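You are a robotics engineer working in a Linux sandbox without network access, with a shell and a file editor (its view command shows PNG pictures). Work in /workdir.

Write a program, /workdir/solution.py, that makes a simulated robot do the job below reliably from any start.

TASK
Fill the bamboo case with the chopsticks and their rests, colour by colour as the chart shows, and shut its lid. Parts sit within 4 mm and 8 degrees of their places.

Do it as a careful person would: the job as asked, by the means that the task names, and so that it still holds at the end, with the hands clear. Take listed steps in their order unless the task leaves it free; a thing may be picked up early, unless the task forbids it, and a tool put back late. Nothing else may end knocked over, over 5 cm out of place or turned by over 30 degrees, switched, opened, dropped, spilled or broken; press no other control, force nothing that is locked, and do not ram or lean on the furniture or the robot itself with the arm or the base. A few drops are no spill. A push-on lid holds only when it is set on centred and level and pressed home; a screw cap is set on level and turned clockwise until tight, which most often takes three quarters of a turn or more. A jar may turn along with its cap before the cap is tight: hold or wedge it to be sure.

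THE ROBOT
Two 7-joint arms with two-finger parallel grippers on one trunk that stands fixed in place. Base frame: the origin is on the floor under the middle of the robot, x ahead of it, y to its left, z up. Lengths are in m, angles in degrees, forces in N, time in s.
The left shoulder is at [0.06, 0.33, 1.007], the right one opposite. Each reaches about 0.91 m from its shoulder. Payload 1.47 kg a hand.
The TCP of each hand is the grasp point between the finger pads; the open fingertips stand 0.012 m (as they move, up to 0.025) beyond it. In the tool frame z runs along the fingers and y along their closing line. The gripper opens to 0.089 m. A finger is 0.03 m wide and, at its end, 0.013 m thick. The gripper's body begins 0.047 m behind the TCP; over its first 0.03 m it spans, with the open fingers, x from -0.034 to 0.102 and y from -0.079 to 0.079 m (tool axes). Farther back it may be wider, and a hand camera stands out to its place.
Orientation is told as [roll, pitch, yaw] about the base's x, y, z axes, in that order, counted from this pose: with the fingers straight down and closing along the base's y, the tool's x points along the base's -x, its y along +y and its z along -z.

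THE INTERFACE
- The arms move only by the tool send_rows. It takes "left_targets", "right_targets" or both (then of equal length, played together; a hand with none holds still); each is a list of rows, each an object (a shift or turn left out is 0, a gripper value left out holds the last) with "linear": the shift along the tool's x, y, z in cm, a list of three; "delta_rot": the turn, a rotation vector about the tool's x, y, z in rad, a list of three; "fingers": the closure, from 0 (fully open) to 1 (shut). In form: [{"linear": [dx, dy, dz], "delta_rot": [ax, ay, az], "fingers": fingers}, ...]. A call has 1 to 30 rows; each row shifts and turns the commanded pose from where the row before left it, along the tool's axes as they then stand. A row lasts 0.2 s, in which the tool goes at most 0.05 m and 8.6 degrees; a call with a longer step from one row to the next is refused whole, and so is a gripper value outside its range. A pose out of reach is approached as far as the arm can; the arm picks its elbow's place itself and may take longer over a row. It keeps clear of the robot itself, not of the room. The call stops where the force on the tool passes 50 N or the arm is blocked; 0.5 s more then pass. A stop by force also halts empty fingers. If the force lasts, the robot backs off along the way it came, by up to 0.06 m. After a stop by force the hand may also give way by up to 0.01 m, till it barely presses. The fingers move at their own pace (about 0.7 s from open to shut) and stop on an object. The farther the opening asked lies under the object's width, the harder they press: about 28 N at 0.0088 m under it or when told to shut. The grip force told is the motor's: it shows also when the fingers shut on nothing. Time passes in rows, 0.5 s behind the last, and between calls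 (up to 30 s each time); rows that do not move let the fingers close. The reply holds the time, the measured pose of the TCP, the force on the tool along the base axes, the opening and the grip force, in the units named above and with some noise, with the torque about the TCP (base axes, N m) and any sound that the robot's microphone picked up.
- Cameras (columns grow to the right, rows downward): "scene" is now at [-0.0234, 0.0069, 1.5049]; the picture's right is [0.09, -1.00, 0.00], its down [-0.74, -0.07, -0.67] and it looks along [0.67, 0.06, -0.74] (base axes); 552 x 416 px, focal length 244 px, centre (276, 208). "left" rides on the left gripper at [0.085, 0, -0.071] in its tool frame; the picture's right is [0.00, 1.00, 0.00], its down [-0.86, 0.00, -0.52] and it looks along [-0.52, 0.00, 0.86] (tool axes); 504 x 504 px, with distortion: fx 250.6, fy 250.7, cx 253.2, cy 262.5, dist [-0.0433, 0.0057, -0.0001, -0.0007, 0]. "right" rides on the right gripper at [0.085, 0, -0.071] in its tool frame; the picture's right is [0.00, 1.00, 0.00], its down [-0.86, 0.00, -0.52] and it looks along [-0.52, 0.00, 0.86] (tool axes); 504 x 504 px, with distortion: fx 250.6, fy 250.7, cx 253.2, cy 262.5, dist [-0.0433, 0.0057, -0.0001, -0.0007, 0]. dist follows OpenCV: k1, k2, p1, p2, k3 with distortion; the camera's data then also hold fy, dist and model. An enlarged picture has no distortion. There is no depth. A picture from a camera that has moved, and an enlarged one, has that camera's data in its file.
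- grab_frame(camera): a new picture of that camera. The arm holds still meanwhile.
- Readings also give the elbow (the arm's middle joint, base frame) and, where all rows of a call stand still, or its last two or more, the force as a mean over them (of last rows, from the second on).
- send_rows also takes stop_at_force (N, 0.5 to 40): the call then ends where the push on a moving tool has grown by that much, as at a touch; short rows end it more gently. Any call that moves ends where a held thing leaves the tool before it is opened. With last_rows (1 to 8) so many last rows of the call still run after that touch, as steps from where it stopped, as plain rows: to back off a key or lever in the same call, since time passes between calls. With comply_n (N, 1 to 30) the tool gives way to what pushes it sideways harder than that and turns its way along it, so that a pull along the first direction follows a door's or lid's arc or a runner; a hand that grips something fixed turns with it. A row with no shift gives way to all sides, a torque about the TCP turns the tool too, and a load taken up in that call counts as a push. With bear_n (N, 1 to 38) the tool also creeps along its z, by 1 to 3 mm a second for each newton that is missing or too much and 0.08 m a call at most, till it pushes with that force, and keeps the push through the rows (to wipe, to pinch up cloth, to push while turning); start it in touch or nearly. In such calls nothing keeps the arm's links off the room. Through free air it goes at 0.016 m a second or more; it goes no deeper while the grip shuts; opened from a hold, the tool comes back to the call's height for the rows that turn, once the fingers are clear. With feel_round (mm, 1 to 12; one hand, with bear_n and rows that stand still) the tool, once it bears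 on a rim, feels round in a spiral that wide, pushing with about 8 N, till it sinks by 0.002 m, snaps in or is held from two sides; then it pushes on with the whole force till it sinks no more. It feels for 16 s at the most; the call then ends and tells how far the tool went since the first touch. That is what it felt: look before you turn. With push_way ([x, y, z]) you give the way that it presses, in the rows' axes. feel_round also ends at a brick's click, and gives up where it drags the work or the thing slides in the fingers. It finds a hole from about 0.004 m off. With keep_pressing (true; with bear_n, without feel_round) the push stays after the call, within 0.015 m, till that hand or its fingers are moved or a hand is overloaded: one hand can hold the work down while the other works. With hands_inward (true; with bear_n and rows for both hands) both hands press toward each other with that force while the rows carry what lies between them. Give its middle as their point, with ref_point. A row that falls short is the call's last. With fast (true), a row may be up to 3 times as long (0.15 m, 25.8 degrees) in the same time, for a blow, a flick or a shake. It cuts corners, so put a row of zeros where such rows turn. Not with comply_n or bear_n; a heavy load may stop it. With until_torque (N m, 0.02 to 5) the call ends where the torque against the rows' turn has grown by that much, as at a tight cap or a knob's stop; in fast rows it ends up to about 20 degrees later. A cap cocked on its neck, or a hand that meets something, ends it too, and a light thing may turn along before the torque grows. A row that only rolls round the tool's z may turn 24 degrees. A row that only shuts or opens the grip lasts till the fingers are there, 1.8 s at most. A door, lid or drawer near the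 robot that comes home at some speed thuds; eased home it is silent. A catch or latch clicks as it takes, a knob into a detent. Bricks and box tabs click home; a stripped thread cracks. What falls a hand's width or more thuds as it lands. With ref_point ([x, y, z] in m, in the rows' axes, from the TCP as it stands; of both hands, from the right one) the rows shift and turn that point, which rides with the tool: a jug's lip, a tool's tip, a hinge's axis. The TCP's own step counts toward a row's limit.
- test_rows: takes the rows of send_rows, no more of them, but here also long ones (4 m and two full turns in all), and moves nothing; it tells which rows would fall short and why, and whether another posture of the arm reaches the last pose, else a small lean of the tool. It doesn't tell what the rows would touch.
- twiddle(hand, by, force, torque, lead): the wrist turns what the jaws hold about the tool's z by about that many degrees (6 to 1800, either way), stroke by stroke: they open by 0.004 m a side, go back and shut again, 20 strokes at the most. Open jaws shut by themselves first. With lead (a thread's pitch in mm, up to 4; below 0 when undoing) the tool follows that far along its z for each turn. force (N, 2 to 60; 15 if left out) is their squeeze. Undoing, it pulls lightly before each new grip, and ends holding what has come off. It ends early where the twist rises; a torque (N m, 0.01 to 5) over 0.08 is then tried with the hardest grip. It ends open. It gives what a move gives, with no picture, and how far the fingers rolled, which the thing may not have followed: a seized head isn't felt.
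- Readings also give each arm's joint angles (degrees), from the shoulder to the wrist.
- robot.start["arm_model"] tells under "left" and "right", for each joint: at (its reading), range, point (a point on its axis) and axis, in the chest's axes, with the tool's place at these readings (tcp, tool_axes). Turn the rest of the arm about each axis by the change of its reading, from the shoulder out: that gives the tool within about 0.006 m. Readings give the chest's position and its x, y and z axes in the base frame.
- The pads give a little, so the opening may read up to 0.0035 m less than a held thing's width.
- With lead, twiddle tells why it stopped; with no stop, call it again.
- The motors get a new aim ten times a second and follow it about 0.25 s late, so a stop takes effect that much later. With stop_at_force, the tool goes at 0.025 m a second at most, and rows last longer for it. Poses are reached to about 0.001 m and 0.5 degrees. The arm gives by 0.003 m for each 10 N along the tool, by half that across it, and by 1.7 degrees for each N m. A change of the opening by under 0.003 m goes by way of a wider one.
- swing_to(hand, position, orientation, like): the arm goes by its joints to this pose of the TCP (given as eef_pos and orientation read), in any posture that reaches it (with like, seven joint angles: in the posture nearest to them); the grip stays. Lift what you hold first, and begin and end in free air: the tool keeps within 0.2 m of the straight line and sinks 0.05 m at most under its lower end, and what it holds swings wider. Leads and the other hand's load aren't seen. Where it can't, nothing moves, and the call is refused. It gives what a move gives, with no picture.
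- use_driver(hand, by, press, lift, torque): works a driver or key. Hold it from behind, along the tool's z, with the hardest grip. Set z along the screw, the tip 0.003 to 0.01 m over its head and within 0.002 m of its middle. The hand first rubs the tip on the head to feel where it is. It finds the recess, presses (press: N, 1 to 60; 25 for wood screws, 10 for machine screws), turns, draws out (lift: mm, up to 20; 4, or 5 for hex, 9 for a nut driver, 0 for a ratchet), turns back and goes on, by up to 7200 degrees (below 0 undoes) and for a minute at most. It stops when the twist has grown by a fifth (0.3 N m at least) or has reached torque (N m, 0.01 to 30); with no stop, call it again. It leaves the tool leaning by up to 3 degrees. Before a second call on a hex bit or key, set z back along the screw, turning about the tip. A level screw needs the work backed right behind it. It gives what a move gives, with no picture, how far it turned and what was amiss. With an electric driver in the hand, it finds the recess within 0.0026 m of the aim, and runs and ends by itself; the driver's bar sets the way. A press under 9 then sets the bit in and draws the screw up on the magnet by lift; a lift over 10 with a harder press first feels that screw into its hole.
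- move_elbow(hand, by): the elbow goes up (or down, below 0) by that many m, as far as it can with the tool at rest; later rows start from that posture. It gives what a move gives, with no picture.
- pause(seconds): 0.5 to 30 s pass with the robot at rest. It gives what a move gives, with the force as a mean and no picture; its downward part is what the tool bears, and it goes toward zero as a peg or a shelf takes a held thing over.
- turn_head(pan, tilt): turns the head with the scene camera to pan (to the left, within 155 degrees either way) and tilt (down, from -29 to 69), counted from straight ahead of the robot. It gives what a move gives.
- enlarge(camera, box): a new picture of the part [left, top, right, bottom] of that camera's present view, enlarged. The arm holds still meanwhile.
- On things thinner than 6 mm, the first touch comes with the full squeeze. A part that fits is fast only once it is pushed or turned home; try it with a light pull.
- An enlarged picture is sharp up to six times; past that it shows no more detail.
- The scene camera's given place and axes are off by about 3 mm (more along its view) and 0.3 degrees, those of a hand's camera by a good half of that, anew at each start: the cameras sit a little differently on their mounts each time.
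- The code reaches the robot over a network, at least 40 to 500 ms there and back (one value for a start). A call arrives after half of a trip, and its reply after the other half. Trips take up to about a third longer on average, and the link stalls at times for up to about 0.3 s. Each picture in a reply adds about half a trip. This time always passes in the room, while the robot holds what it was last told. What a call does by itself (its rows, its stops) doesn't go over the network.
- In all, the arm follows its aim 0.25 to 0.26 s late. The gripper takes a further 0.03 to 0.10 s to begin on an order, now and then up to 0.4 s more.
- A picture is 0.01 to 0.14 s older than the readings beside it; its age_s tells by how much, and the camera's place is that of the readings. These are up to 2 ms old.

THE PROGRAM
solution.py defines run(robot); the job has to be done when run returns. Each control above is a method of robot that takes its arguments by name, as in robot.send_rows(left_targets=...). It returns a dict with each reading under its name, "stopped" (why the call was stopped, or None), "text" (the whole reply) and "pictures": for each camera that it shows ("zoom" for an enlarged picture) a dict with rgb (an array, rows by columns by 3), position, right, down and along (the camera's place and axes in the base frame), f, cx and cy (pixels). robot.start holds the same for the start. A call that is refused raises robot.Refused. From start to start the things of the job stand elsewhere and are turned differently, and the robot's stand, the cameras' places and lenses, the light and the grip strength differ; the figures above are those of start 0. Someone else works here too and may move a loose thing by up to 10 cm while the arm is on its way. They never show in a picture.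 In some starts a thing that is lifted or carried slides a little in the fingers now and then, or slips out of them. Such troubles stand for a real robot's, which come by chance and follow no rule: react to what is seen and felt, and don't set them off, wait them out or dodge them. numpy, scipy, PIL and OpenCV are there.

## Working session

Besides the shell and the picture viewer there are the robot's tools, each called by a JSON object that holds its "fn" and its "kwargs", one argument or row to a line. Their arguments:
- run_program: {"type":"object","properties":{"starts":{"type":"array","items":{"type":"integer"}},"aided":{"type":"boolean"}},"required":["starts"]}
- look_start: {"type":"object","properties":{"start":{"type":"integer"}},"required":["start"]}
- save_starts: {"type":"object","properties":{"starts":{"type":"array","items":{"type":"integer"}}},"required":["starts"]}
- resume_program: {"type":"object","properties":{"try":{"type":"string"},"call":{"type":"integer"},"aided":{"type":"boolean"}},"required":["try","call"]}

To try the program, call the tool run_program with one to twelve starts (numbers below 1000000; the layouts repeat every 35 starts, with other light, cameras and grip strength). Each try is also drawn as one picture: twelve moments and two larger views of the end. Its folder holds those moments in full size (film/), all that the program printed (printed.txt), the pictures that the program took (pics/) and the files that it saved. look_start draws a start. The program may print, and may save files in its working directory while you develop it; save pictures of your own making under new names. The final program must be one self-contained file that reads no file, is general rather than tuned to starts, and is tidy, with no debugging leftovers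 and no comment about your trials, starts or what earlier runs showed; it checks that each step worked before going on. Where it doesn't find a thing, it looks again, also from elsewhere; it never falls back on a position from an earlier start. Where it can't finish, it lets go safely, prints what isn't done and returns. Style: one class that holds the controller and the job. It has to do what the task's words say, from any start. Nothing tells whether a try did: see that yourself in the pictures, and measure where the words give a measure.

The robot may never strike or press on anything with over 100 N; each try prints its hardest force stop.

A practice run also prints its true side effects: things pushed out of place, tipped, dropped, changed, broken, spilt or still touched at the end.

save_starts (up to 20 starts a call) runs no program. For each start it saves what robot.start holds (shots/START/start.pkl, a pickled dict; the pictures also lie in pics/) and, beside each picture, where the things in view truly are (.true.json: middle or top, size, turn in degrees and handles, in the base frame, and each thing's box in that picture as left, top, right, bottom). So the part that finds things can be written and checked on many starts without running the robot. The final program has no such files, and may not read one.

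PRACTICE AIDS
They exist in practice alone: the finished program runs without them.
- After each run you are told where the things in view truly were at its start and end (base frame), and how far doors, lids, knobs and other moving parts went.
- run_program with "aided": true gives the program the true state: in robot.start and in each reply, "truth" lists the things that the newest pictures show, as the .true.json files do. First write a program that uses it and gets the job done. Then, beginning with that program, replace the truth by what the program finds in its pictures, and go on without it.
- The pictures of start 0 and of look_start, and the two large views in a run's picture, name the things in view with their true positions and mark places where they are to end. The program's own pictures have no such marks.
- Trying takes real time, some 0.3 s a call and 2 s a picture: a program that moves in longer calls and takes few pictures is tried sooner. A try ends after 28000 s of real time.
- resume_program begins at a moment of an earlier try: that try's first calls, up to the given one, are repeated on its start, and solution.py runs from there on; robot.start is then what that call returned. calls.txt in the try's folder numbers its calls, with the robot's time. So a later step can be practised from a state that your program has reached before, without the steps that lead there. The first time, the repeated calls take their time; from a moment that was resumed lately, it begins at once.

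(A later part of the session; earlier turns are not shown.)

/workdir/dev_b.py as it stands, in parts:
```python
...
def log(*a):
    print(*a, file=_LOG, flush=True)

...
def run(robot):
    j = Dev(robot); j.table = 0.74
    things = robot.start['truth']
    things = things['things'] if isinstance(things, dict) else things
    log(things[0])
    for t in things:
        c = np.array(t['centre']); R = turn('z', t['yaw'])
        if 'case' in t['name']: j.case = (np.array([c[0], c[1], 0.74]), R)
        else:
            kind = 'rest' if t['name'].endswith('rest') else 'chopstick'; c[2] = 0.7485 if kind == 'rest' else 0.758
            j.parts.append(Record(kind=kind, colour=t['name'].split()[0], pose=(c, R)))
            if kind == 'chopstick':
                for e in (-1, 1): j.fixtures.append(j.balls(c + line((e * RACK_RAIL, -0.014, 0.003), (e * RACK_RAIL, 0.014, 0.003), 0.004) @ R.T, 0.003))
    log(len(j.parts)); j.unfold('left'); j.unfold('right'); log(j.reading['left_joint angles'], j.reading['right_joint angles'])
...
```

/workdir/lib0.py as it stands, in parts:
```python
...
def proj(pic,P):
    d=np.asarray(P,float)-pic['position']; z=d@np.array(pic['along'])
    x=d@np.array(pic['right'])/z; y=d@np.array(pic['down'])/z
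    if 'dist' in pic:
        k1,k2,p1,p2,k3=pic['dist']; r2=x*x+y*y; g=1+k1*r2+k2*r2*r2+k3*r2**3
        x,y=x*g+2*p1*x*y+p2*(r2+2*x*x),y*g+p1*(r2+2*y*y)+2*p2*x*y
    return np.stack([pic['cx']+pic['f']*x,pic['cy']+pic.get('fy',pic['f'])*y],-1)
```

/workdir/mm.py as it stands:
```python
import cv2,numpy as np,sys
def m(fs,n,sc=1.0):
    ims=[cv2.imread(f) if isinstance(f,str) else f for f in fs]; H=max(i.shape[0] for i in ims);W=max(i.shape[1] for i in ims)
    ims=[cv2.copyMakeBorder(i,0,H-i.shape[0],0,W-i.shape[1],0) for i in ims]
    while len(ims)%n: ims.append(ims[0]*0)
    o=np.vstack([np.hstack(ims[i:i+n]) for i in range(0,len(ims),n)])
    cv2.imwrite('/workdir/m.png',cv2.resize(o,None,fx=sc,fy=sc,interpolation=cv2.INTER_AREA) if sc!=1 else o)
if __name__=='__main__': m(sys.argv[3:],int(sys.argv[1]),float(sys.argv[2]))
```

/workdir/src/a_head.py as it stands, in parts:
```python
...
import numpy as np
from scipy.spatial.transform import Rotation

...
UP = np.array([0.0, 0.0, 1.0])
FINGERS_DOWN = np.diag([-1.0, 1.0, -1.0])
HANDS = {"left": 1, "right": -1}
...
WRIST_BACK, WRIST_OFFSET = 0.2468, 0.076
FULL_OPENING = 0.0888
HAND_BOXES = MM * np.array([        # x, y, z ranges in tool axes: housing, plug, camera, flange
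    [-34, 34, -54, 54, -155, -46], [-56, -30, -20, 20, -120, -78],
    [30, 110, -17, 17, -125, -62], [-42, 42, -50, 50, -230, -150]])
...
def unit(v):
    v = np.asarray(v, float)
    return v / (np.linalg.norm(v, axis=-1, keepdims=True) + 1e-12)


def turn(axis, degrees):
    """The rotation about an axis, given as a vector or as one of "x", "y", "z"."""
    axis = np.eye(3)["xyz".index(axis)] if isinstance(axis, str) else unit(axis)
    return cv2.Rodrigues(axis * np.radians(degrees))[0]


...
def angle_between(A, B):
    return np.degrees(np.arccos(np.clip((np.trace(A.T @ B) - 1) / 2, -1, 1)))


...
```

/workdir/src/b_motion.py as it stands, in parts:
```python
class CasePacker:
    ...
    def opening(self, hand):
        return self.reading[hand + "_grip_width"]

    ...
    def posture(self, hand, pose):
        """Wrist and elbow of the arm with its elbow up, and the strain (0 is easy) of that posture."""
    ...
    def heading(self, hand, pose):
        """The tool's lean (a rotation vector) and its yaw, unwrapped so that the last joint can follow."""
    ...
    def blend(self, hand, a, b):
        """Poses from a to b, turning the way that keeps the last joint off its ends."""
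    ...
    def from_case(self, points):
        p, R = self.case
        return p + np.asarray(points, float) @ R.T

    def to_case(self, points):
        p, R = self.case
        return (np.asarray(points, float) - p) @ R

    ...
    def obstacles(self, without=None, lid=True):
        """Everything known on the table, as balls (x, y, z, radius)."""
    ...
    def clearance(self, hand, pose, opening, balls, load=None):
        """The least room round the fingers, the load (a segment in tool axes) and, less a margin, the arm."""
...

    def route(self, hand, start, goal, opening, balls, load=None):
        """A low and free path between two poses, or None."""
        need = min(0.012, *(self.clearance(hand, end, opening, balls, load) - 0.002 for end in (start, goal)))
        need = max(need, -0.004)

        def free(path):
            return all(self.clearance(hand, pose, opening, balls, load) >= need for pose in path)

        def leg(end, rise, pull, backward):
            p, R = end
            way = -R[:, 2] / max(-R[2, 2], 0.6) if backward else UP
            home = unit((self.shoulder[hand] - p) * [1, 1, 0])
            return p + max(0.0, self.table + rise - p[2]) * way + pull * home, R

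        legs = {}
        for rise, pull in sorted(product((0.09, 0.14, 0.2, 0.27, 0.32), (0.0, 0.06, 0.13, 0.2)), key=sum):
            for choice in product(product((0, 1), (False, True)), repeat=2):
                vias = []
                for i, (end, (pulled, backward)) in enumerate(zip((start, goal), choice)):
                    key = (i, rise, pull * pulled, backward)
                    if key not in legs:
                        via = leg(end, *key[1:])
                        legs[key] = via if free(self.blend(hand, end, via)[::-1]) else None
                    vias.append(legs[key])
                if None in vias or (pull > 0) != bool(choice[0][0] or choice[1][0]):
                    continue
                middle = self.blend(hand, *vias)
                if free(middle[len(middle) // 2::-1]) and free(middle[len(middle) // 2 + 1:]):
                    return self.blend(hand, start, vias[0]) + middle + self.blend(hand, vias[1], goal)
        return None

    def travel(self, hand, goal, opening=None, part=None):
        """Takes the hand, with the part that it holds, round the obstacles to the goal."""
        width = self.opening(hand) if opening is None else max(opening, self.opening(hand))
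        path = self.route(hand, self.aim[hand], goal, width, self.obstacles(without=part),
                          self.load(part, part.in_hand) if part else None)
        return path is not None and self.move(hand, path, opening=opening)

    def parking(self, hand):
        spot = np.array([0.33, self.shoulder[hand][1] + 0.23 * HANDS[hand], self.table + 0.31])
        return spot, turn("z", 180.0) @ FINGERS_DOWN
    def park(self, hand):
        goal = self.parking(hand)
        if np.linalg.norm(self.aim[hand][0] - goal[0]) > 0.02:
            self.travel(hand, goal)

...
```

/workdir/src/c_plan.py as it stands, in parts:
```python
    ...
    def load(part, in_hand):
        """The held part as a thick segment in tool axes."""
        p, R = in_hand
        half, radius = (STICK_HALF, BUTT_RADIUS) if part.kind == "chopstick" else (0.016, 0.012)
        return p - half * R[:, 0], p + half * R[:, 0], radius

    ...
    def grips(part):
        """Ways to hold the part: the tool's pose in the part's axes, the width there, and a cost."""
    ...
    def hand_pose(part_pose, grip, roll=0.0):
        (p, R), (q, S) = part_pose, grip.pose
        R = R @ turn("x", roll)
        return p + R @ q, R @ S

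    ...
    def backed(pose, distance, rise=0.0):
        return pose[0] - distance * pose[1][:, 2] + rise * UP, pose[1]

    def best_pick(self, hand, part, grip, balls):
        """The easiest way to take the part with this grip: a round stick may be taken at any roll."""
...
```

```bash
cd /workdir; cat runs/015_start20/log.txt | tail -n +4 | sed 's/  */ /g' | cut -c1-200
```

```text
{'comply_n': 30}
x -1.0,-0.3,0.3/-0.20 -0.5,0.0,0.2/-0.20 -0.7,0.0,0.4/-0.20 -1.0,0.0,0.4/-0.20 -0.7,0.0,0.4/-0.20 -0.4,0.0,0.4/-0.20 -1.0,-0.2,0.4/-0.20 -0.4,-0.2,0.1/-0.20
y -0.4,-0.5,0.1/-0.20 -0.4,-0.8,0.1/-0.20 -0.5,-0.0,0.3/-0.20 -0.4,-0.4,0.3/-0.20 -0.4,-0.1,0.3/-0.20 -0.4,0.2,0.3/-0.20 -0.2,-0.5,0.3/-0.20 -0.2,-0.1,0.3/-0.20
z -0.2,-0.1,0.0/-0.20 -0.3,-0.1,0.9/-0.20 -0.3,-0.1,0.5/-0.20 -0.3,-0.1,0.2/-0.20 -0.3,-0.1,0.5/-0.20 -0.3,-0.1,0.8/-0.20 -0.1,-0.4,0.2/-0.20 -0.3,-0.4,0.5/-0.20
yaw -0.2,-0.4,0.5/0.05 -0.2,-0.4,0.5/0.00 -0.2,-0.4,0.5/-0.15 -0.2,-0.4,0.5/-0.30 -0.3,-0.4,0.5/-0.15 -0.2,-0.4,0.5/0.00 -0.2,-0.4,0.5/0.15 -0.3,-0.4,0.5/-0.20
clock: 42.3
left_eef_pos: [0.5997, 0.3546, 0.8485]
left_orientation: [0.0, 0.0, 179.8]
left_contact_force: [0.2, 0.0, 0.3]
left_ft_torque: [-0.03, -0.04, -0.02]
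left_grip_width: 0.0159
left_finger_for 42.3
{'fast': True}
x -0.5,-0.4,0.5/-0.20 -0.8,-0.4,0.5/-0.20 -1.1,-0.4,0.5/-0.20 -0.7,-0.2,0.2/-0.20 -0.5,-0.2,0.2/-0.20 -1.1,-0.1,0.4/-0.20 -0.8,-0.1,0.2/-0.20 -1.3,-0.2,0.3/-0.20
y -1.3,-0.5,0.2/-0.20 -0.8,-0.7,-0.2/-0.20 -0.5,-0.0,1.1/-0.20 -0.5,-0.4,0.9/-0.20 -0.5,-0.1,1.0/-0.20 -0.5,0.2,1.0/-0.20 -0.5,-0.6,0.9/-0.20 -0.5,-0.4,0.8/-0.20
z -0.5,-0.4,0.5/-0.20 -0.5,-0.4,0.3/-0.20 -0.5,-0.4,0.0/-0.20 -0.4,-0.3,1.1/-0.20 -0.3,-1.2,0.1/-0.20 -0.3,-1.2,0.5/-0.20 -1.3,0.0,1.1/-0.20 -1.3,-0.1,1.2/-0.20
yaw -1.3,-0.1,1.2/0.15 -1.3,-0.1,1.2/0.00 -0.5,-0.4,1.0/-0.15 -0.5,-0.4,1.2/-0.30 -0.5,-0.4,1.1/-0.15 -0.5,-0.4,1.1/0.00 -0.5,-0.4,1.1/0.15 -0.5,-0.4,1.1/-0.20
clock: 68.2
left_eef_pos: [0.5995, 0.3546, 0.8491]
left_orientation: [0.0, 0.0, 179.8]
left_contact_force: [-0.1, 0.6, 0.5]
left_ft_torque: [0.0, -0.02, 0.0]
left_grip_width: 0.0159
left_finger_force: 68.2
{'until_torque': 4}
x -0.8,-0.4,1.1/-0.20 -0.3,-0.2,-0.2/-0.20 -0.5,-0.2,0.2/-0.20 -0.8,-0.2,0.1/-0.20 -0.5,-0.2,0.1/-0.20 -0.2,-0.2,0.1/-0.20 0.1,-0.2,0.1/-0.20 -0.3,-0.2,0.3/-0.20
y -0.4,-0.5,0.1/-0.20 -0.4,-0.8,0.1/-0.20 -0.4,-1.1,0.1/-0.20 -0.4,-1.4,0.1/-0.20 -0.4,-1.1,0.1/-0.20 -1.2,-0.9,0.5/-0.20 -0.6,-0.7,0.1/-0.20 -0.8,-0.5,0.4/-0.20
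z -0.9,-0.3,1.0/-0.20 -0.9,-0.3,0.5/-0.20 -0.9,-0.3,0.3/-0.20 -0.9,-0.3,0.0/-0.20 -0.9,-0.3,0.3/-0.20 -0.9,-0.3,0.6/-0.20 -0.9,-0.4,0.1/-0.20 -0.2,-0.1,0.0/-0.20
yaw -0.9,-0.2,0.4/0.15 -0.9,-0.2,0.4/0.00 -0.9,-0.2,0.4/-0.15 -0.9,-0.2,0.4/-0.30 -0.9,-0.2,0.4/-0.15 -0.9,-0.2,0.4/0.00 -0.9,-0.2,0.4/0.15 -0.9,-0.2,0.4/-0.20
clock: 93.9
left_eef_pos: [0.5991, 0.3548, 0.8484]
left_orientation: [0.0, 0.0, 179.8]
left_contact_force: [-0.2, 0.1, 0.3]
left_ft_torque: [-0.02, -0.01, -0.01]
left_grip_width: 0.0159
left_finger_fo 93.9
{'ref_point': [0, 0, 0.02]}
x -1.2,-0.2,0.4/-0.20 -1.5,-0.2,0.4/-0.20 -0.8,-0.3,0.4/-0.20 -0.8,-1.2,0.2/-0.20 -0.5,-1.0,0.1/-0.20 -0.2,-1.1,0.2/-0.20 -1.3,-0.2,0.3/-0.20 -1.0,-0.4,0.2/-0.20
y -0.9,-0.7,0.2/-0.20 0.2,-0.8,0.1/-0.20 0.1,0.1,0.0/-0.20 0.1,-0.4,0.0/-0.20 0.1,-0.0,0.0/-0.20 0.1,-0.8,1.3/-0.20 0.1,-0.5,1.2/-0.20 0.1,-0.2,1.2/-0.20
z -0.4,-0.3,0.5/-0.20 -0.2,-0.2,0.0/-0.20 -0.2,-0.2,-0.2/-0.20 -0.1,-0.1,0.6/-0.20 -0.2,-0.2,-0.2/-0.20 -0.2,-0.2,0.2/-0.20 -0.2,-0.2,0.5/-0.20 -0.2,-0.2,0.8/-0.20
yaw -0.2,0.0,-0.5/0.15 -0.9,-0.4,-0.1/0.00 -0.7,-0.4,0.1/-0.15 -0.7,-0.3,0.1/-0.30 -0.7,-0.3,0.1/-0.15 -0.7,-0.4,0.1/0.00 -0.7,-0.4,0.1/0.15 -0.7,-0.4,0.1/-0.20
clock: 119.7
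left_eef_pos: [0.5993, 0.3546, 0.8481]
left_orientation: [0.0, 0.0, 179.8]
left_contact_force: [-0.6, -0.1, -0.5]
left_ft_torque: [-0.02, -0.01, 0.0]
left_grip_width: 0.0159
left_finger_f 119.7
```

```bash
cd /workdir
python -c "
import pickle,numpy as np,json,cv2
np.set_printoptions(suppress=True,linewidth=200,precision=4)
for n in ['runs/004_start0/s0','runs/004_start0/rackL','runs/004_start0/chart','runs/006_start28/e1','runs/006_start28/e1z']:
    p=pickle.load(open(n+'.pkl','rb')); print({k:(np.round(v,4).tolist() if k not in('rgb','model') else getattr(v,'shape',v)) for k,v in p.items()})
print(open('runs/013_start3/pics/000_left.json').read())
from lib0 import proj
import offline
st={}
for s in range(35):
    S=pickle.load(open(f'shots/{s}/start.pkl','rb'))
    for cam in ('scene','left','right'):
        p=S['pictures'][cam]
        for t in json.load(open(f'shots/{s}/pics/000_{cam}.true.json'))['things']:
            c=np.array(t['centre']);R=offline.turn('z',t['yaw'])
            if 'case' in t['name']: pts={'floor':c+R@[0.03,0,-0.0075],'wood':c+R@[0,-0.104,0.0138],'table':c+R@[0,-0.13,-0.013]}
            elif t['name'].endswith('rest'): pts={t['name']:c+[0,0,0.004]}
            elif cam!='scene': pts={t['name']:c+R@[0.09,0,0],'shaft':c+R@[0.03,0,0]}
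            else: continue
            for k,q in pts.items():
                u=proj(p,q).astype(int)
                if 2<u[0]<p['rgb'].shape[1]-2 and 2<u[1]<(270 if cam!='scene' else 400): st.setdefault((k,cam=='scene'),[]).append(p['rgb'][u[1],u[0]])
for k in sorted(st):
    a=np.array(st[k],float); l=np.log(a+4); ch=np.stack([l[:,0]-l[:,1],l[:,1]-l[:,2],l.mean(1)],1)
    print(k,len(a),np.median(a,0),*[np.percentile(ch[:,i],[15,50,85]).round(2) for i in range(3)])
"
```

```text
{'position': [-0.0235, 0.0068, 1.5049], 'right': [0.0878, -0.9961, -0.0001], 'down': [-0.7393, -0.0651, -0.6703], 'along': [0.6677, 0.0589, -0.7421], 'f': 244.1, 'cx': 276.0, 'cy': 208.0, 'age_s': 0.024, 'rgb': (416, 552, 3)}
{'position': [-0.0234, 0.0069, 1.5049], 'right': [0.0879, -0.9961, 0.0], 'down': [-0.7393, -0.0653, -0.6702], 'along': [0.6676, 0.0589, -0.7422], 'f': 1464.4, 'cx': 654.0, 'cy': 331.0, 'age_s': 0.021, 'rgb': (416, 552, 3)}
{'position': [-0.0234, 0.0069, 1.5049], 'right': [0.088, -0.9961, 0.0], 'down': [-0.7393, -0.0653, -0.6702], 'along': [0.6676, 0.059, -0.7422], 'f': 1122.7, 'cx': 473.8, 'cy': 553.0, 'age_s': 0.048, 'rgb': (416, 552, 3)}
{'position': [0.6005, 0.5268, 0.8914], 'right': [1.0, -0.0081, 0.0023], 'down': [-0.0042, -0.2451, 0.9695], 'along': [-0.0074, -0.9694, -0.2451], 'f': 232.6, 'cx': 252.3, 'cy': 262.7, 'age_s': 0.077, 'rgb': (504, 504, 3)}
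{'position': [0.6005, 0.5268, 0.8915], 'right': [1.0, -0.0081, 0.0023], 'down': [-0.0042, -0.2451, 0.9695], 'along': [-0.0074, -0.9694, -0.2451], 'f': 603.9, 'cx': 254.5, 'cy': 402.2, 'age_s': 0.093, 'rgb': (504, 504, 3)}
{"position": [0.366, 0.1009, 1.0932], "right": [0.0007, 1.0, -0.0], "down": [0.8567, -0.0005, 0.5159], "along": [0.5159, -0.0004, -0.8567], "f": 250.6, "cx": 253.2, "cy": 262.5, "fy": 250.7, "dist": [-0.0433, 0.0057, -0.0001, -0.0007, 0], "model": "radial", "age_s": 0.027}
('black chopstick', False) 32 [59.  54.  50.5] [0.02 0.06 0.13] [0.01 0.08 0.13] [3.9  4.07 4.34]
('black chopstick rest', False) 63 [71. 69. 65.] [-0.01  0.03  0.08] [-0.01  0.04  0.07] [4.08 4.28 4.58]
('black chopstick rest', True) 35 [94. 92. 92.] [-0.03  0.02  0.07] [-0.02  0.03  0.08] [4.06 4.58 5.04]
('blue chopstick', False) 32 [ 67.5  89.  134. ] [-0.34 -0.23 -0.11] [-0.5  -0.44 -0.28] [4.42 4.6  4.79]
('blue chopstick rest', False) 36 [ 82.  113.5 178.5] [-0.36 -0.3  -0.21] [-0.51 -0.46 -0.4 ] [4.61 4.82 4.98]
('blue chopstick rest', True) 35 [ 65.  87. 136.] [-0.31 -0.25 -0.2 ] [-0.5  -0.42 -0.36] [4.46 4.55 4.76]
('floor', False) 22 [223.5 211.  181.5] [0.02 0.04 0.09] [0.04 0.11 0.16] [5.24 5.35 5.5 ]
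('floor', True) 35 [206. 192. 169.] [0.05 0.08 0.11] [0.09 0.13 0.17] [5.14 5.25 5.39]
('green chopstick', False) 31 [ 77. 117.  73.] [-0.52 -0.4  -0.26] [0.33 0.47 0.56] [4.33 4.52 4.76]
('green chopstick rest', False) 59 [ 90. 146.  91.] [-0.57 -0.47 -0.27] [0.3  0.47 0.56] [4.52 4.7  4.99]
('green chopstick rest', True) 35 [123. 150. 120.] [-0.41 -0.18 -0.05] [0.08 0.21 0.41] [4.43 4.9  5.37]
('red chopstick', False) 32 [156.   62.5  55.5] [0.7  0.87 1.02] [0.05 0.1  0.16] [4.34 4.47 4.64]
('red chopstick rest', False) 65 [190.  66.  60.] [0.65 0.98 1.13] [0.02 0.08 0.13] [4.41 4.58 4.84]
('red chopstick rest', True) 35 [160.  72.  68.] [0.43 0.73 0.86] [-0.02  0.06  0.11] [4.44 4.56 4.93]
('shaft', False) 50 [201.5 174.5 127.5] [0.11 0.14 0.19] [0.24 0.3  0.4 ] [5.04 5.13 5.26]
('table', False) 47 [121. 130. 135.] [-0.13 -0.09 -0.03] [-0.08 -0.04 -0.01] [4.75 4.91 5.08]
('table', True) 35 [ 99. 103. 108.] [-0.12 -0.08 -0.04] [-0.09 -0.04  0.01] [4.56 4.64 4.82]
('wood', False) 44 [181.5 140.5  96. ] [0.19 0.25 0.31] [0.28 0.37 0.44] [4.77 4.93 5.14]
('wood', True) 35 [152. 121.  91.] [0.13 0.21 0.29] [0.15 0.27 0.39] [4.62 4.8  5.05]
('yellow chopstick', False) 30 [207.5 166.   68. ] [0.11 0.2  0.25] [0.61 0.85 1.13] [4.72 4.94 5.11]
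('yellow chopstick rest', False) 28 [250.  209.   70.5] [0.06 0.16 0.26] [0.7  1.04 1.28] [4.86 5.09 5.27]
('yellow chopstick rest', True) 35 [215. 169.  72.] [0.15 0.2  0.26] [0.63 0.78 1.06] [4.84 4.94 5.16]
```

```bash
cd /workdir; python - <<'EOF'
s=open('src/b_motion.py').read()
old=s[s.index("    def route("):s.index("    def travel(")]
new='''    def route(self, hand, start, goal, opening, balls, load=None):
        """A short and free path between two poses, or None."""
        def room(pose):
            return self.clearance(hand, pose, opening, balls, load)

        def free(a, b):
            path = self.blend(hand, a, b)
            return all(room(pose) >= need for pose in path[2::4] + path[::4] + path[1::2])

        need = max(-0.004, min(0.012, room(start) - 0.002, room(goal) - 0.002))
        direct = self.blend(hand, start, goal)
        if free(start, goal):
            return direct
        nodes = [start, goal]
        for p, R in (start, direct[len(direct) // 2], goal):
            home = unit((self.shoulder[hand] - p) * [1, 1, 0])
            turns = [R, start[1], goal[1]] + [turn("z", self.heading(hand, (p, R))[1]) @ FINGERS_DOWN]
            for way, rise, pull, S in product((UP, -R[:, 2]), (0.0, 0.05, 0.11, 0.19), (0.0, 0.07, 0.16), turns):
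                via = p + rise * way + pull * home, S
                fresh = all(np.linalg.norm(via[0] - q) > 0.02 or angle_between(S, T) > 10 for q, T in nodes)
                if fresh and via[0][2] >= min(start[0][2], goal[0][2]) - 0.01 and room(via) >= need + 0.003:
                    nodes.append(via)
        places = np.array([np.r_[p, 0.1 * lean, 0.001 * yaw] for p, R in nodes for lean, yaw in [self.heading(hand, (p, R))]])
        lengths = np.linalg.norm(places[:, None] - places, axis=2) + 0.02
        checked = set()
        lengths[0, 1] = lengths[1, 0] = np.inf
        for _ in range(1500):
            before = dijkstra(lengths, indices=1, return_predecessors=True)[1]
            if before[0] < 0:
                break
            chain = [0]
            while chain[-1] != 1:
                chain.append(before[chain[-1]])
            for i, k in zip(chain, chain[1:]):
                if (i, k) not in checked and not free(nodes[i], nodes[k]):
                    lengths[i, k] = lengths[k, i] = np.inf
                    break
                checked.add((i, k))
            else:
                return [pose for i, k in zip(chain, chain[1:]) for pose in self.blend(hand, nodes[i], nodes[k])]
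        return None

'''
s=s.replace(old,new)
s+='''    def viewpoints(self, hand, target, distance):
        """Free poses from which the hand's camera looks at the target."""
        balls, poses = self.obstacles(), []
        for (lean, bearing), yaw in product([(0, 0)] + list(product((20, 40), range(0, 360, 45))), range(0, 360, 30)):
            sight = turn("z", bearing) @ turn("y", lean) @ turn("z", yaw - bearing) @ FINGERS_DOWN
            R = sight @ turn("y", 21)
            pose = target - distance * sight[:, 2] - R @ HAND_CAMERA, R
            arm = self.posture(hand, pose)
            if arm and arm.strain < 0.7 and self.clearance(hand, pose, self.opening(hand), balls) > 0.025:
                poses.append(pose)
        return poses

'''
open('src/b_motion.py','w').write(s)
s=open('src/a_head.py').read()
s=s.replace("from scipy.spatial","from scipy.sparse.csgraph import dijkstra\nfrom scipy.spatial").replace("FULL_OPENING = 0.0888\n","FULL_OPENING = 0.0888\nHAND_CAMERA = np.array([0.085, 0.0, -0.071])\n")
open('src/a_head.py','w').write(s)
head=open('dev_head.py').read()
head=head.replace("    log(things[0])\n","    import json; json.dump(things, open('truth.json', 'w'))\n")
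open('dev_head.py','w').write(head)
open('dev_b.py','w').write(head+'''    import pickle
    D = {}
    def keep(name, pic, hand=None):
        pic = dict(pic); pic['hand'] = hand and (j.pose(hand), j.opening(hand)); D[name] = pic
    keep('scene', robot.grab_frame(camera='scene')['pictures']['scene'])
    k = 0
    for top in (20, 130):
        for left in (60, 184, 308):
            keep('tile%d' % k, robot.enlarge(camera='scene', box=[left, top + 20, left + 184, top + 159])['pictures']['zoom']); k += 1
    for hand in HANDS:
        c = j.from_case([0, -0.01, 0.01])
        V = [v for v in j.viewpoints(hand, c, 0.27) if j.to_case(v[0] + v[1] @ HAND_CAMERA)[1] < 0.08]
        log(hand, len(V))
        ch = [max(V, key=lambda v: -(v[1] @ turn('y', -21))[2, 2])]
        while len(ch) < 4: ch.append(max(V, key=lambda v: min(angle_between(v[1], w[1]) + 300 * np.linalg.norm(v[0] + v[1] @ HAND_CAMERA - w[0] - w[1] @ HAND_CAMERA) for w in ch)))
        ch.sort(key=lambda v: j.heading(hand, v)[1])
        for k, v in enumerate(ch):
            ok = j.travel(hand, v); log(' view', ok, j.reading[hand + '_joint angles'])
            keep('%s_cal%d' % (hand, k), robot.grab_frame(camera=hand)['pictures'][hand], hand)
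        mine = [p for p in j.parts if (p.pose[0][1] > j.case[0][1]) == (hand == 'left')]
        for i, p in enumerate([p for p in mine if p.kind == 'rest'] + [p for p in mine if p.kind != 'rest'][:2]):
            balls = j.obstacles(without=p)
            for g in j.grips(p):
                pk = j.best_pick(hand, p, g, balls)
                if pk: break
            else: continue
            pose = j.hand_pose(p.pose, g, pk.roll); a = j.backed(pose, 0.05)
            sides = [(a[0] + s * 0.05 * a[1][:, 1] - 0.02 * a[1][:, 2], a[1]) for s in (-1, 1)]
            b = max(sides, key=lambda v: j.clearance(hand, v, 0.03, balls))
            for k, v in enumerate((b, a)):
                ok = j.travel(hand, v, opening=pk.opening); log(' part', p.colour, p.kind, ok, j.reading[hand + '_joint angles'])
                keep('%s_%s_%s_%d' % (hand, p.colour, p.kind, k), robot.grab_frame(camera=hand)['pictures'][hand], hand)
        j.park(hand); log(' park', j.reading[hand + '_joint angles'])
    pickle.dump(D, open('data.pkl', 'wb'))
''')
EOF
cat src/a_head.py src/b_motion.py src/c_plan.py src/d_act.py src/e_lid.py dev_b.py > solution.py
```

```text
(no output)
```

{"fn": "run_program", "kwargs": {
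  "starts": [43,54,76,119,133,166],
  "aided": true
}}

```text
start 43: the program ran to its end; ended at 110 s after 62 calls; force stops 0; side effects: none; picture: runs/016_start43/film.png
truly, at the start (base frame, m): bamboo case middle [0.72, 0.149, 0.753], turned -19.0 degrees; red chopstick rest middle [0.595, -0.116, 0.748], turned 127.0 degrees; red chopstick middle [0.75, 0.433, 0.758], turned 0.0 degrees; red chopstick middle [0.75, -0.135, 0.758], turned 180.0 degrees; yellow chopstick rest middle [0.596, 0.509, 0.748], turned -34.0 degrees; yellow chopstick middle [0.75, 0.377, 0.758], turned 0.0 degrees; yellow chopstick middle [0.75, -0.191, 0.758], turned 180.0 degrees; green chopstick rest middle [0.601, -0.188, 0.748], turned 55.0 degrees; green chopstick middle [0.75, 0.461, 0.758], turned 0.0 degrees; green chopstick middle [0.75, -0.163, 0.758], turned 180.0 degrees; blue chopstick rest middle [0.569, 0.359, 0.748], turned -100.0 degrees; blue chopstick middle [0.75, 0.349, 0.758], turned 0.0 degrees; blue chopstick middle [0.75, -0.107, 0.758], turned 180.0 degrees; black chopstick rest middle [0.533, -0.167, 0.748], turned 162.0 degrees; black chopstick middle [0.75, 0.405, 0.758], turned 0.0 degrees; black chopstick middle [0.75, -0.079, 0.758], turned 180.0 degrees
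truly, at the end (base frame, m): bamboo case middle [0.73, 0.157, 0.753], turned -15.0 degrees; red chopstick rest middle [0.595, -0.116, 0.748], turned 127.0 degrees; red chopstick middle [0.75, 0.433, 0.758], turned 0.0 degrees; red chopstick middle [0.75, -0.135, 0.758], turned 180.0 degrees; yellow chopstick rest middle [0.596, 0.509, 0.748], turned -34.0 degrees; yellow chopstick middle [0.75, 0.377, 0.758], turned 0.0 degrees; yellow chopstick middle [0.75, -0.191, 0.758], turned 180.0 degrees; green chopstick rest middle [0.601, -0.188, 0.748], turned 55.0 degrees; green chopstick middle [0.75, 0.461, 0.758], turned 0.0 degrees; green chopstick middle [0.75, -0.163, 0.758], turned 180.0 degrees; blue chopstick rest middle [0.569, 0.359, 0.748], turned -100.0 degrees; blue chopstick middle [0.75, 0.349, 0.758], turned 0.0 degrees; blue chopstick middle [0.75, -0.107, 0.758], turned 180.0 degrees; black chopstick rest middle [0.533, -0.167, 0.748], turned 162.0 degrees; black chopstick middle [0.75, 0.405, 0.758], turned 0.0 degrees; black chopstick middle [0.75, -0.079, 0.758], turned 180.0 degrees

start 54: the program ran to its end; ended at 125 s after 64 calls; force stops 0; side effects: none; picture: runs/016_start54/film.png
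truly, at the start (base frame, m): bamboo case middle [0.545, 0.247, 0.753], turned -171.0 degrees; red chopstick rest middle [0.397, 0.007, 0.748], turned -30.0 degrees; red chopstick middle [0.6, 0.533, 0.758], turned 0.0 degrees; red chopstick middle [0.6, -0.035, 0.758], turned 180.0 degrees; yellow chopstick rest middle [0.428, 0.598, 0.748], turned -91.0 degrees; yellow chopstick middle [0.6, 0.477, 0.758], turned 0.0 degrees; yellow chopstick middle [0.6, -0.091, 0.758], turned 180.0 degrees; green chopstick rest middle [0.415, -0.106, 0.748], turned -161.0 degrees; green chopstick middle [0.6, 0.561, 0.758], turned 0.0 degrees; green chopstick middle [0.6, -0.063, 0.758], turned 180.0 degrees; blue chopstick rest middle [0.424, 0.507, 0.748], turned -127.0 degrees; blue chopstick middle [0.6, 0.449, 0.758], turned 0.0 degrees; blue chopstick middle [0.6, -0.007, 0.758], turned 180.0 degrees; black chopstick rest middle [0.407, -0.04, 0.748], turned -12.0 degrees; black chopstick middle [0.6, 0.505, 0.758], turned 0.0 degrees; black chopstick middle [0.6, 0.021, 0.758], turned 180.0 degrees
truly, at the end (base frame, m): bamboo case middle [0.545, 0.247, 0.753], turned -171.0 degrees; red chopstick rest middle [0.397, 0.007, 0.748], turned -30.0 degrees; red chopstick middle [0.6, 0.533, 0.758], turned 0.0 degrees; red chopstick middle [0.6, -0.035, 0.758], turned 180.0 degrees; yellow chopstick middle [0.6, 0.477, 0.758], turned 0.0 degrees; yellow chopstick middle [0.6, -0.091, 0.758], turned 180.0 degrees; green chopstick rest middle [0.415, -0.106, 0.748], turned -161.0 degrees; green chopstick middle [0.6, 0.561, 0.758], turned 0.0 degrees; green chopstick middle [0.6, -0.063, 0.758], turned 180.0 degrees; blue chopstick middle [0.6, 0.449, 0.758], turned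 0.0 degrees; blue chopstick middle [0.6, -0.007, 0.758], turned 180.0 degrees; black chopstick rest middle [0.407, -0.04, 0.748], turned -12.0 degrees; black chopstick middle [0.6, 0.505, 0.758], turned 0.0 degrees; black chopstick middle [0.6, 0.021, 0.758], turned 180.0 degrees; chopstick bundle middle [0.539, 0.664, 0.752], turned -91.0 degrees; chopstick bundle middle [0.533, 0.717, 0.752], turned -90.0 degrees

start 76: the program ran to its end; ended at 117 s after 64 calls; force stops 0; side effects: none; picture: runs/016_start76/film.png
truly, at the start (base frame, m): bamboo case middle [0.707, 0.041, 0.753], turned -91.0 degrees; red chopstick rest middle [0.556, -0.147, 0.748], turned -179.0 degrees; red chopstick middle [0.75, 0.333, 0.758], turned 0.0 degrees; red chopstick middle [0.75, -0.235, 0.758], turned 180.0 degrees; yellow chopstick rest middle [0.543, 0.381, 0.748], turned 124.0 degrees; yellow chopstick middle [0.75, 0.277, 0.758], turned 0.0 degrees; yellow chopstick middle [0.75, -0.291, 0.758], turned 180.0 degrees; green chopstick rest middle [0.544, -0.282, 0.748], turned 29.0 degrees; green chopstick middle [0.75, 0.361, 0.758], turned 0.0 degrees; green chopstick middle [0.75, -0.263, 0.758], turned 180.0 degrees; blue chopstick rest middle [0.528, 0.188, 0.748], turned -95.0 degrees; blue chopstick middle [0.75, 0.249, 0.758], turned 0.0 degrees; blue chopstick middle [0.75, -0.207, 0.758], turned 180.0 degrees; black chopstick rest middle [0.582, -0.215, 0.748], turned -16.0 degrees; black chopstick middle [0.75, 0.305, 0.758], turned 0.0 degrees; black chopstick middle [0.75, -0.179, 0.758], turned 180.0 degrees
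truly, at the end (base frame, m): bamboo case middle [0.707, 0.041, 0.753], turned -91.0 degrees; red chopstick rest middle [0.556, -0.147, 0.748], turned -179.0 degrees; red chopstick middle [0.75, 0.333, 0.758], turned 0.0 degrees; red chopstick middle [0.75, -0.235, 0.758], turned 180.0 degrees; yellow chopstick rest middle [0.543, 0.381, 0.748], turned 124.0 degrees; yellow chopstick middle [0.75, 0.277, 0.758], turned 0.0 degrees; yellow chopstick middle [0.75, -0.291, 0.758], turned 180.0 degrees; green chopstick rest middle [0.544, -0.282, 0.748], turned 29.0 degrees; green chopstick middle [0.75, 0.361, 0.758], turned 0.0 degrees; green chopstick middle [0.75, -0.263, 0.758], turned 180.0 degrees; blue chopstick rest middle [0.528, 0.188, 0.748], turned -95.0 degrees; blue chopstick middle [0.75, 0.249, 0.758], turned 0.0 degrees; blue chopstick middle [0.75, -0.207, 0.758], turned 180.0 degrees; black chopstick rest middle [0.582, -0.215, 0.748], turned -16.0 degrees; black chopstick middle [0.75, 0.305, 0.758], turned 0.0 degrees; black chopstick middle [0.75, -0.179, 0.758], turned 180.0 degrees

start 119: the program ran to its end; ended at 120 s after 64 calls; force stops 0; side effects: none; picture: runs/016_start119/film.png
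truly, at the start (base frame, m): bamboo case middle [0.532, 0.247, 0.753], turned -90.0 degrees; red chopstick rest middle [0.423, 0.021, 0.748], turned -31.0 degrees; red chopstick middle [0.6, 0.533, 0.758], turned 0.0 degrees; red chopstick middle [0.6, -0.035, 0.758], turned 180.0 degrees; yellow chopstick rest middle [0.398, 0.517, 0.748], turned -89.0 degrees; yellow chopstick middle [0.6, 0.477, 0.758], turned 0.0 degrees; yellow chopstick middle [0.6, -0.091, 0.758], turned 180.0 degrees; green chopstick rest middle [0.366, -0.119, 0.748], turned -4.0 degrees; green chopstick middle [0.6, 0.561, 0.758], turned 0.0 degrees; green chopstick middle [0.6, -0.063, 0.758], turned 180.0 degrees; blue chopstick rest middle [0.395, 0.452, 0.748], turned -119.0 degrees; blue chopstick middle [0.6, 0.449, 0.758], turned 0.0 degrees; blue chopstick middle [0.6, -0.007, 0.758], turned 180.0 degrees; black chopstick rest middle [0.415, -0.052, 0.748], turned 112.0 degrees; black chopstick middle [0.6, 0.505, 0.758], turned 0.0 degrees; black chopstick middle [0.6, 0.021, 0.758], turned 180.0 degrees
truly, at the end (base frame, m): bamboo case middle [0.532, 0.247, 0.753], turned -90.0 degrees; red chopstick rest middle [0.388, 0.103, 0.748], turned -21.0 degrees; red chopstick middle [0.6, 0.533, 0.758], turned 0.0 degrees; red chopstick middle [0.6, -0.035, 0.758], turned 180.0 degrees; yellow chopstick rest middle [0.398, 0.517, 0.748], turned -89.0 degrees; yellow chopstick middle [0.6, 0.477, 0.758], turned 0.0 degrees; yellow chopstick middle [0.6, -0.091, 0.758], turned 180.0 degrees; green chopstick rest middle [0.366, -0.119, 0.748], turned -4.0 degrees; green chopstick middle [0.6, 0.561, 0.758], turned 0.0 degrees; green chopstick middle [0.6, -0.063, 0.758],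 turned 180.0 degrees; blue chopstick rest middle [0.395, 0.452, 0.748], turned -119.0 degrees; blue chopstick middle [0.6, 0.449, 0.758], turned 0.0 degrees; blue chopstick middle [0.6, -0.007, 0.758], turned 180.0 degrees; black chopstick rest middle [0.415, -0.052, 0.748], turned 112.0 degrees; black chopstick middle [0.6, 0.505, 0.758], turned 0.0 degrees; black chopstick middle [0.6, 0.021, 0.758], turned 180.0 degrees

start 133: the program ran to its end; ended at 142 s after 64 calls; force stops 0; side effects: none; picture: runs/016_start133/film.png
truly, at the start (base frame, m): bamboo case middle [0.498, 0.152, 0.753], turned -92.0 degrees; red chopstick rest middle [0.427, -0.06, 0.748], turned -162.0 degrees; red chopstick middle [0.6, 0.433, 0.758], turned 0.0 degrees; red chopstick middle [0.6, -0.135, 0.758], turned 180.0 degrees; yellow chopstick rest middle [0.404, 0.509, 0.748], turned 168.0 degrees; yellow chopstick middle [0.6, 0.377, 0.758], turned 0.0 degrees; yellow chopstick middle [0.6, -0.191, 0.758], turned 180.0 degrees; green chopstick rest middle [0.392, -0.174, 0.748], turned -105.0 degrees; green chopstick middle [0.6, 0.461, 0.758], turned 0.0 degrees; green chopstick middle [0.6, -0.163, 0.758], turned 180.0 degrees; blue chopstick rest middle [0.432, 0.36, 0.748], turned 87.0 degrees; blue chopstick middle [0.6, 0.349, 0.758], turned 0.0 degrees; blue chopstick middle [0.6, -0.107, 0.758], turned 180.0 degrees; black chopstick rest middle [0.444, -0.152, 0.748], turned 52.0 degrees; black chopstick middle [0.6, 0.405, 0.758], turned 0.0 degrees; black chopstick middle [0.6, -0.079, 0.758], turned 180.0 degrees
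truly, at the end (base frame, m): bamboo case middle [0.498, 0.152, 0.753], turned -92.0 degrees; red chopstick rest middle [0.427, -0.06, 0.748], turned -162.0 degrees; red chopstick middle [0.6, 0.433, 0.758], turned 0.0 degrees; red chopstick middle [0.6, -0.135, 0.758], turned 180.0 degrees; yellow chopstick rest middle [0.404, 0.509, 0.748], turned 168.0 degrees; yellow chopstick middle [0.6, 0.377, 0.758], turned 0.0 degrees; yellow chopstick middle [0.6, -0.191, 0.758], turned 180.0 degrees; green chopstick rest middle [0.392, -0.174, 0.748], turned -105.0 degrees; green chopstick middle [0.6, 0.461, 0.758], turned 0.0 degrees; green chopstick middle [0.6, -0.163, 0.758], turned 180.0 degrees; blue chopstick rest middle [0.432, 0.36, 0.748], turned 87.0 degrees; blue chopstick middle [0.6, 0.349, 0.758], turned 0.0 degrees; blue chopstick middle [0.6, -0.107, 0.758], turned 180.0 degrees; black chopstick rest middle [0.444, -0.152, 0.748], turned 52.0 degrees; black chopstick middle [0.6, 0.405, 0.758], turned 0.0 degrees; black chopstick middle [0.6, -0.079, 0.758], turned 180.0 degrees

start 166: the program crashed; ended at 0 s after 0 calls; force stops 0; side effects: none; picture: runs/016_start166/film.png
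truly, at the start (base frame, m): bamboo case middle [0.67, 0.05, 0.753], turned -13.0 degrees; red chopstick rest middle [0.514, -0.139, 0.748], turned 126.0 degrees; red chopstick middle [0.7, 0.383, 0.758], turned 0.0 degrees; red chopstick middle [0.7, -0.185, 0.758], turned 180.0 degrees; yellow chopstick rest middle [0.54, 0.409, 0.748], turned 159.0 degrees; yellow chopstick middle [0.7, 0.327, 0.758], turned 0.0 degrees; yellow chopstick middle [0.7, -0.241, 0.758], turned 180.0 degrees; green chopstick rest middle [0.459, -0.158, 0.748], turned -103.0 degrees; green chopstick middle [0.7, 0.411, 0.758], turned 0.0 degrees; green chopstick middle [0.7, -0.213, 0.758], turned 180.0 degrees; blue chopstick rest middle [0.537, 0.234, 0.748], turned -126.0 degrees; blue chopstick middle [0.7, 0.299, 0.758], turned 0.0 degrees; blue chopstick middle [0.7, -0.157, 0.758], turned 180.0 degrees; black chopstick rest middle [0.504, -0.228, 0.748], turned 12.0 degrees; black chopstick middle [0.7, -0.129, 0.758], turned 180.0 degrees; case lid middle [0.708, 0.21, 0.858], turned to 120.0 degrees (shut 0.0, open 120.0)
truly, at the end (base frame, m): bamboo case middle [0.67, 0.05, 0.753], turned -13.0 degrees; red chopstick rest middle [0.514, -0.139, 0.748], turned 126.0 degrees; red chopstick middle [0.7, 0.383, 0.758], turned 0.0 degrees; red chopstick middle [0.7, -0.185, 0.758], turned 180.0 degrees; yellow chopstick rest middle [0.54, 0.409, 0.748], turned 159.0 degrees; yellow chopstick middle [0.7, 0.327, 0.758], turned 0.0 degrees; yellow chopstick middle [0.7, -0.241, 0.758], turned 180.0 degrees; green chopstick rest middle [0.459, -0.158, 0.748], turned -103.0 degrees; green chopstick middle [0.7, 0.411, 0.758], turned 0.0 degrees; green chopstick middle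 [0.7, -0.213, 0.758], turned 180.0 degrees; blue chopstick rest middle [0.537, 0.234, 0.748], turned -126.0 degrees; blue chopstick middle [0.7, 0.299, 0.758], turned 0.0 degrees; blue chopstick middle [0.7, -0.157, 0.758], turned 180.0 degrees; black chopstick rest middle [0.504, -0.228, 0.748], turned 12.0 degrees; black chopstick middle [0.7, -0.129, 0.758], turned 180.0 degrees; case lid middle [0.708, 0.21, 0.858], turned to 120.0 degrees (shut 0.0, open 120.0)
truly, parts that move: case lid turns from 0 (shut) to 120 (open) degrees: 120 at the start, 120 to 120 on the way, 120 at the end
Traceback (most recent call last):
  File "solution.py", line 627, in run
    c = np.array(t['centre']); R = turn('z', t['yaw'])
                                             ~^^^^^^^
KeyError: 'yaw'
```

```bash
cd /workdir; ls -d runs/* | tail -6; for d in $(ls -d runs/* | tail -6); do grep -c True $d/log.txt; grep -e False -e park -e '^left' -e '^right' $d/log.txt; done
```

```text
runs/016_start119
runs/016_start133
runs/016_start166
runs/016_start43
runs/016_start54
runs/016_start76
26
left 86
 park [12.6, -34.4, -40.5, 126.0, -21.9, 82.0, -19.4]
right 42
 park [-149.9, 44.9, 130.7, 124.6, -32.2, 88.6, -8.6]
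26
left 93
 park [106.8, 27.5, -153.9, 126.8, 12.0, 78.6, -52.3]
right 60
 park [-51.9, -25.1, 9.2, 127.4, 4.1, 77.5, -44.1]
0
25
left 51
 part red chopstick False [-1.0, 33.2, -20.9, 99.7, 39.2, 71.5, 39.3]
 park [-1.6, 60.5, -28.7, 55.0, 50.5, 83.4, 147.9]
right 29
 park [-7.8, -28.1, -26.0, 126.8, -12.1, 79.2, -28.4]
26
left 77
 park [103.9, 28.2, -151.8, 126.4, 13.2, 79.2, -53.3]
right 26
 park [-20.2, -25.4, -16.2, 126.9, -7.1, 77.6, -33.5]
26
left 54
 park [5.2, -30.8, -35.7, 125.6, -17.5, 80.8, -23.7]
right 48
 park [4.6, -30.6, -35.4, 125.5, -17.2, 80.6, -24.4]
```

```bash
cd /workdir; cat runs/016_start43/log.txt | head -20; sed -n 9,40p runs/016_start43/calls.txt | cut -c1-120 | paste - - - -; cd runs/016_start43; ls film; python -c "
import pickle,sys;sys.path.insert(0,'/workdir')
from mm import m
D=pickle.load(open('data.pkl','rb'));print(list(D))
m([D[k]['rgb'][:,:,::-1].copy() for k in D if k.startswith('left')],4,0.75)"
```

```text
15
[-15.5, -26.0, -20.1, 126.7, -9.0, 78.2, -32.0] [11.5, -33.8, -39.6, 125.8, -20.9, 82.2, -20.1]
left 51
 view True [23.6, 42.3, 8.6, 67.1, -27.4, 73.2, -109.6]
 view True [-3.6, 42.2, 13.9, 67.6, 12.4, 68.9, -87.9]
 view True [83.4, 36.1, -50.1, 116.5, -59.2, 30.5, 89.1]
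 view True [47.1, 32.6, -32.8, 88.6, 7.1, 52.8, 108.9]
 part yellow rest True [10.0, 40.8, -40.7, 90.7, 29.8, 59.7, 106.7]
 part yellow rest True [17.1, 35.5, -41.5, 103.1, 29.3, 52.4, 108.4]
 part blue rest True [-1.0, 25.2, -23.6, 109.2, 36.6, 70.9, 36.3]
 part blue rest True [-1.0, 33.2, -20.9, 99.7, 39.2, 71.5, 39.3]
 part red chopstick False [-1.0, 33.2, -20.9, 99.7, 39.2, 71.5, 39.3]
 part red chopstick True [-6.6, 61.9, -14.2, 45.8, 22.8, 76.6, -19.9]
 part yellow chopstick True [-10.3, 66.1, -24.9, 43.6, 47.3, 87.5, 148.1]
 part yellow chopstick True [-1.6, 60.5, -28.7, 55.0, 50.5, 83.4, 147.9]
 park [-1.6, 60.5, -28.7, 55.0, 50.5, 83.4, 147.9]
right 29
 view True [34.9, 44.7, -9.6, 68.4, 26.7, 49.9, 78.7]
 view True [94.9, 64.1, -57.0, 87.4, -17.2, 30.8, 115.8]
 view True [38.5, 45.9, -3.2, 64.6, -0.2, 48.7, 7.0]
9 12.7 s enlarge	10 18.4 s send_rows	11 18.5 s grab_frame	12 22.1 s send_rows
13 22.2 s grab_frame	14 27.3 s send_rows	15 27.3 s grab_frame	16 32.0 s send_rows
17 32.0 s grab_frame	18 36.8 s send_rows	19 36.9 s grab_frame	20 38.1 s send_rows
21 38.2 s grab_frame	22 41.7 s send_rows	23 41.8 s grab_frame	24 43.0 s send_rows
25 43.0 s grab_frame	26 47.0 s grab_frame	27 52.4 s send_rows	28 52.4 s grab_frame
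29 59.4 s send_rows	30 59.4 s grab_frame	31 60.6 s send_rows	32 60.7 s grab_frame
33 67.9 s send_rows	34 68.0 s grab_frame	35 71.2 s send_rows	36 71.3 s grab_frame
37 75.1 s send_rows	38 75.2 s grab_frame	39 79.4 s send_rows	40 79.5 s grab_frame
00_0s.png
01_12s.png
02_12s.png
03_27s.png
04_37s.png
05_52s.png
06_59s.png
07_75s.png
08_86s.png
09_97s.png
10_102s.png
11_110s.png
['scene', 'tile0', 'tile1', 'tile2', 'tile3', 'tile4', 'tile5', 'left_cal0', 'left_cal1', 'left_cal2', 'left_cal3', 'left_yellow_rest_0', 'left_yellow_rest_1', 'left_blue_rest_0', 'left_blue_rest_1', 'left_red_chopstick_0', 'left_red_chopstick_1', 'left_yellow_chopstick_0', 'left_yellow_chopstick_1', 'right_cal0', 'right_cal1', 'right_cal2', 'right_cal3', 'right_red_rest_0', 'right_red_rest_1', 'right_green_rest_0', 'right_green_rest_1', 'right_black_rest_0', 'right_black_rest_1', 'right_red_chopstick_0', 'right_red_chopstick_1', 'right_yellow_chopstick_0', 'right_yellow_chopstick_1']
```

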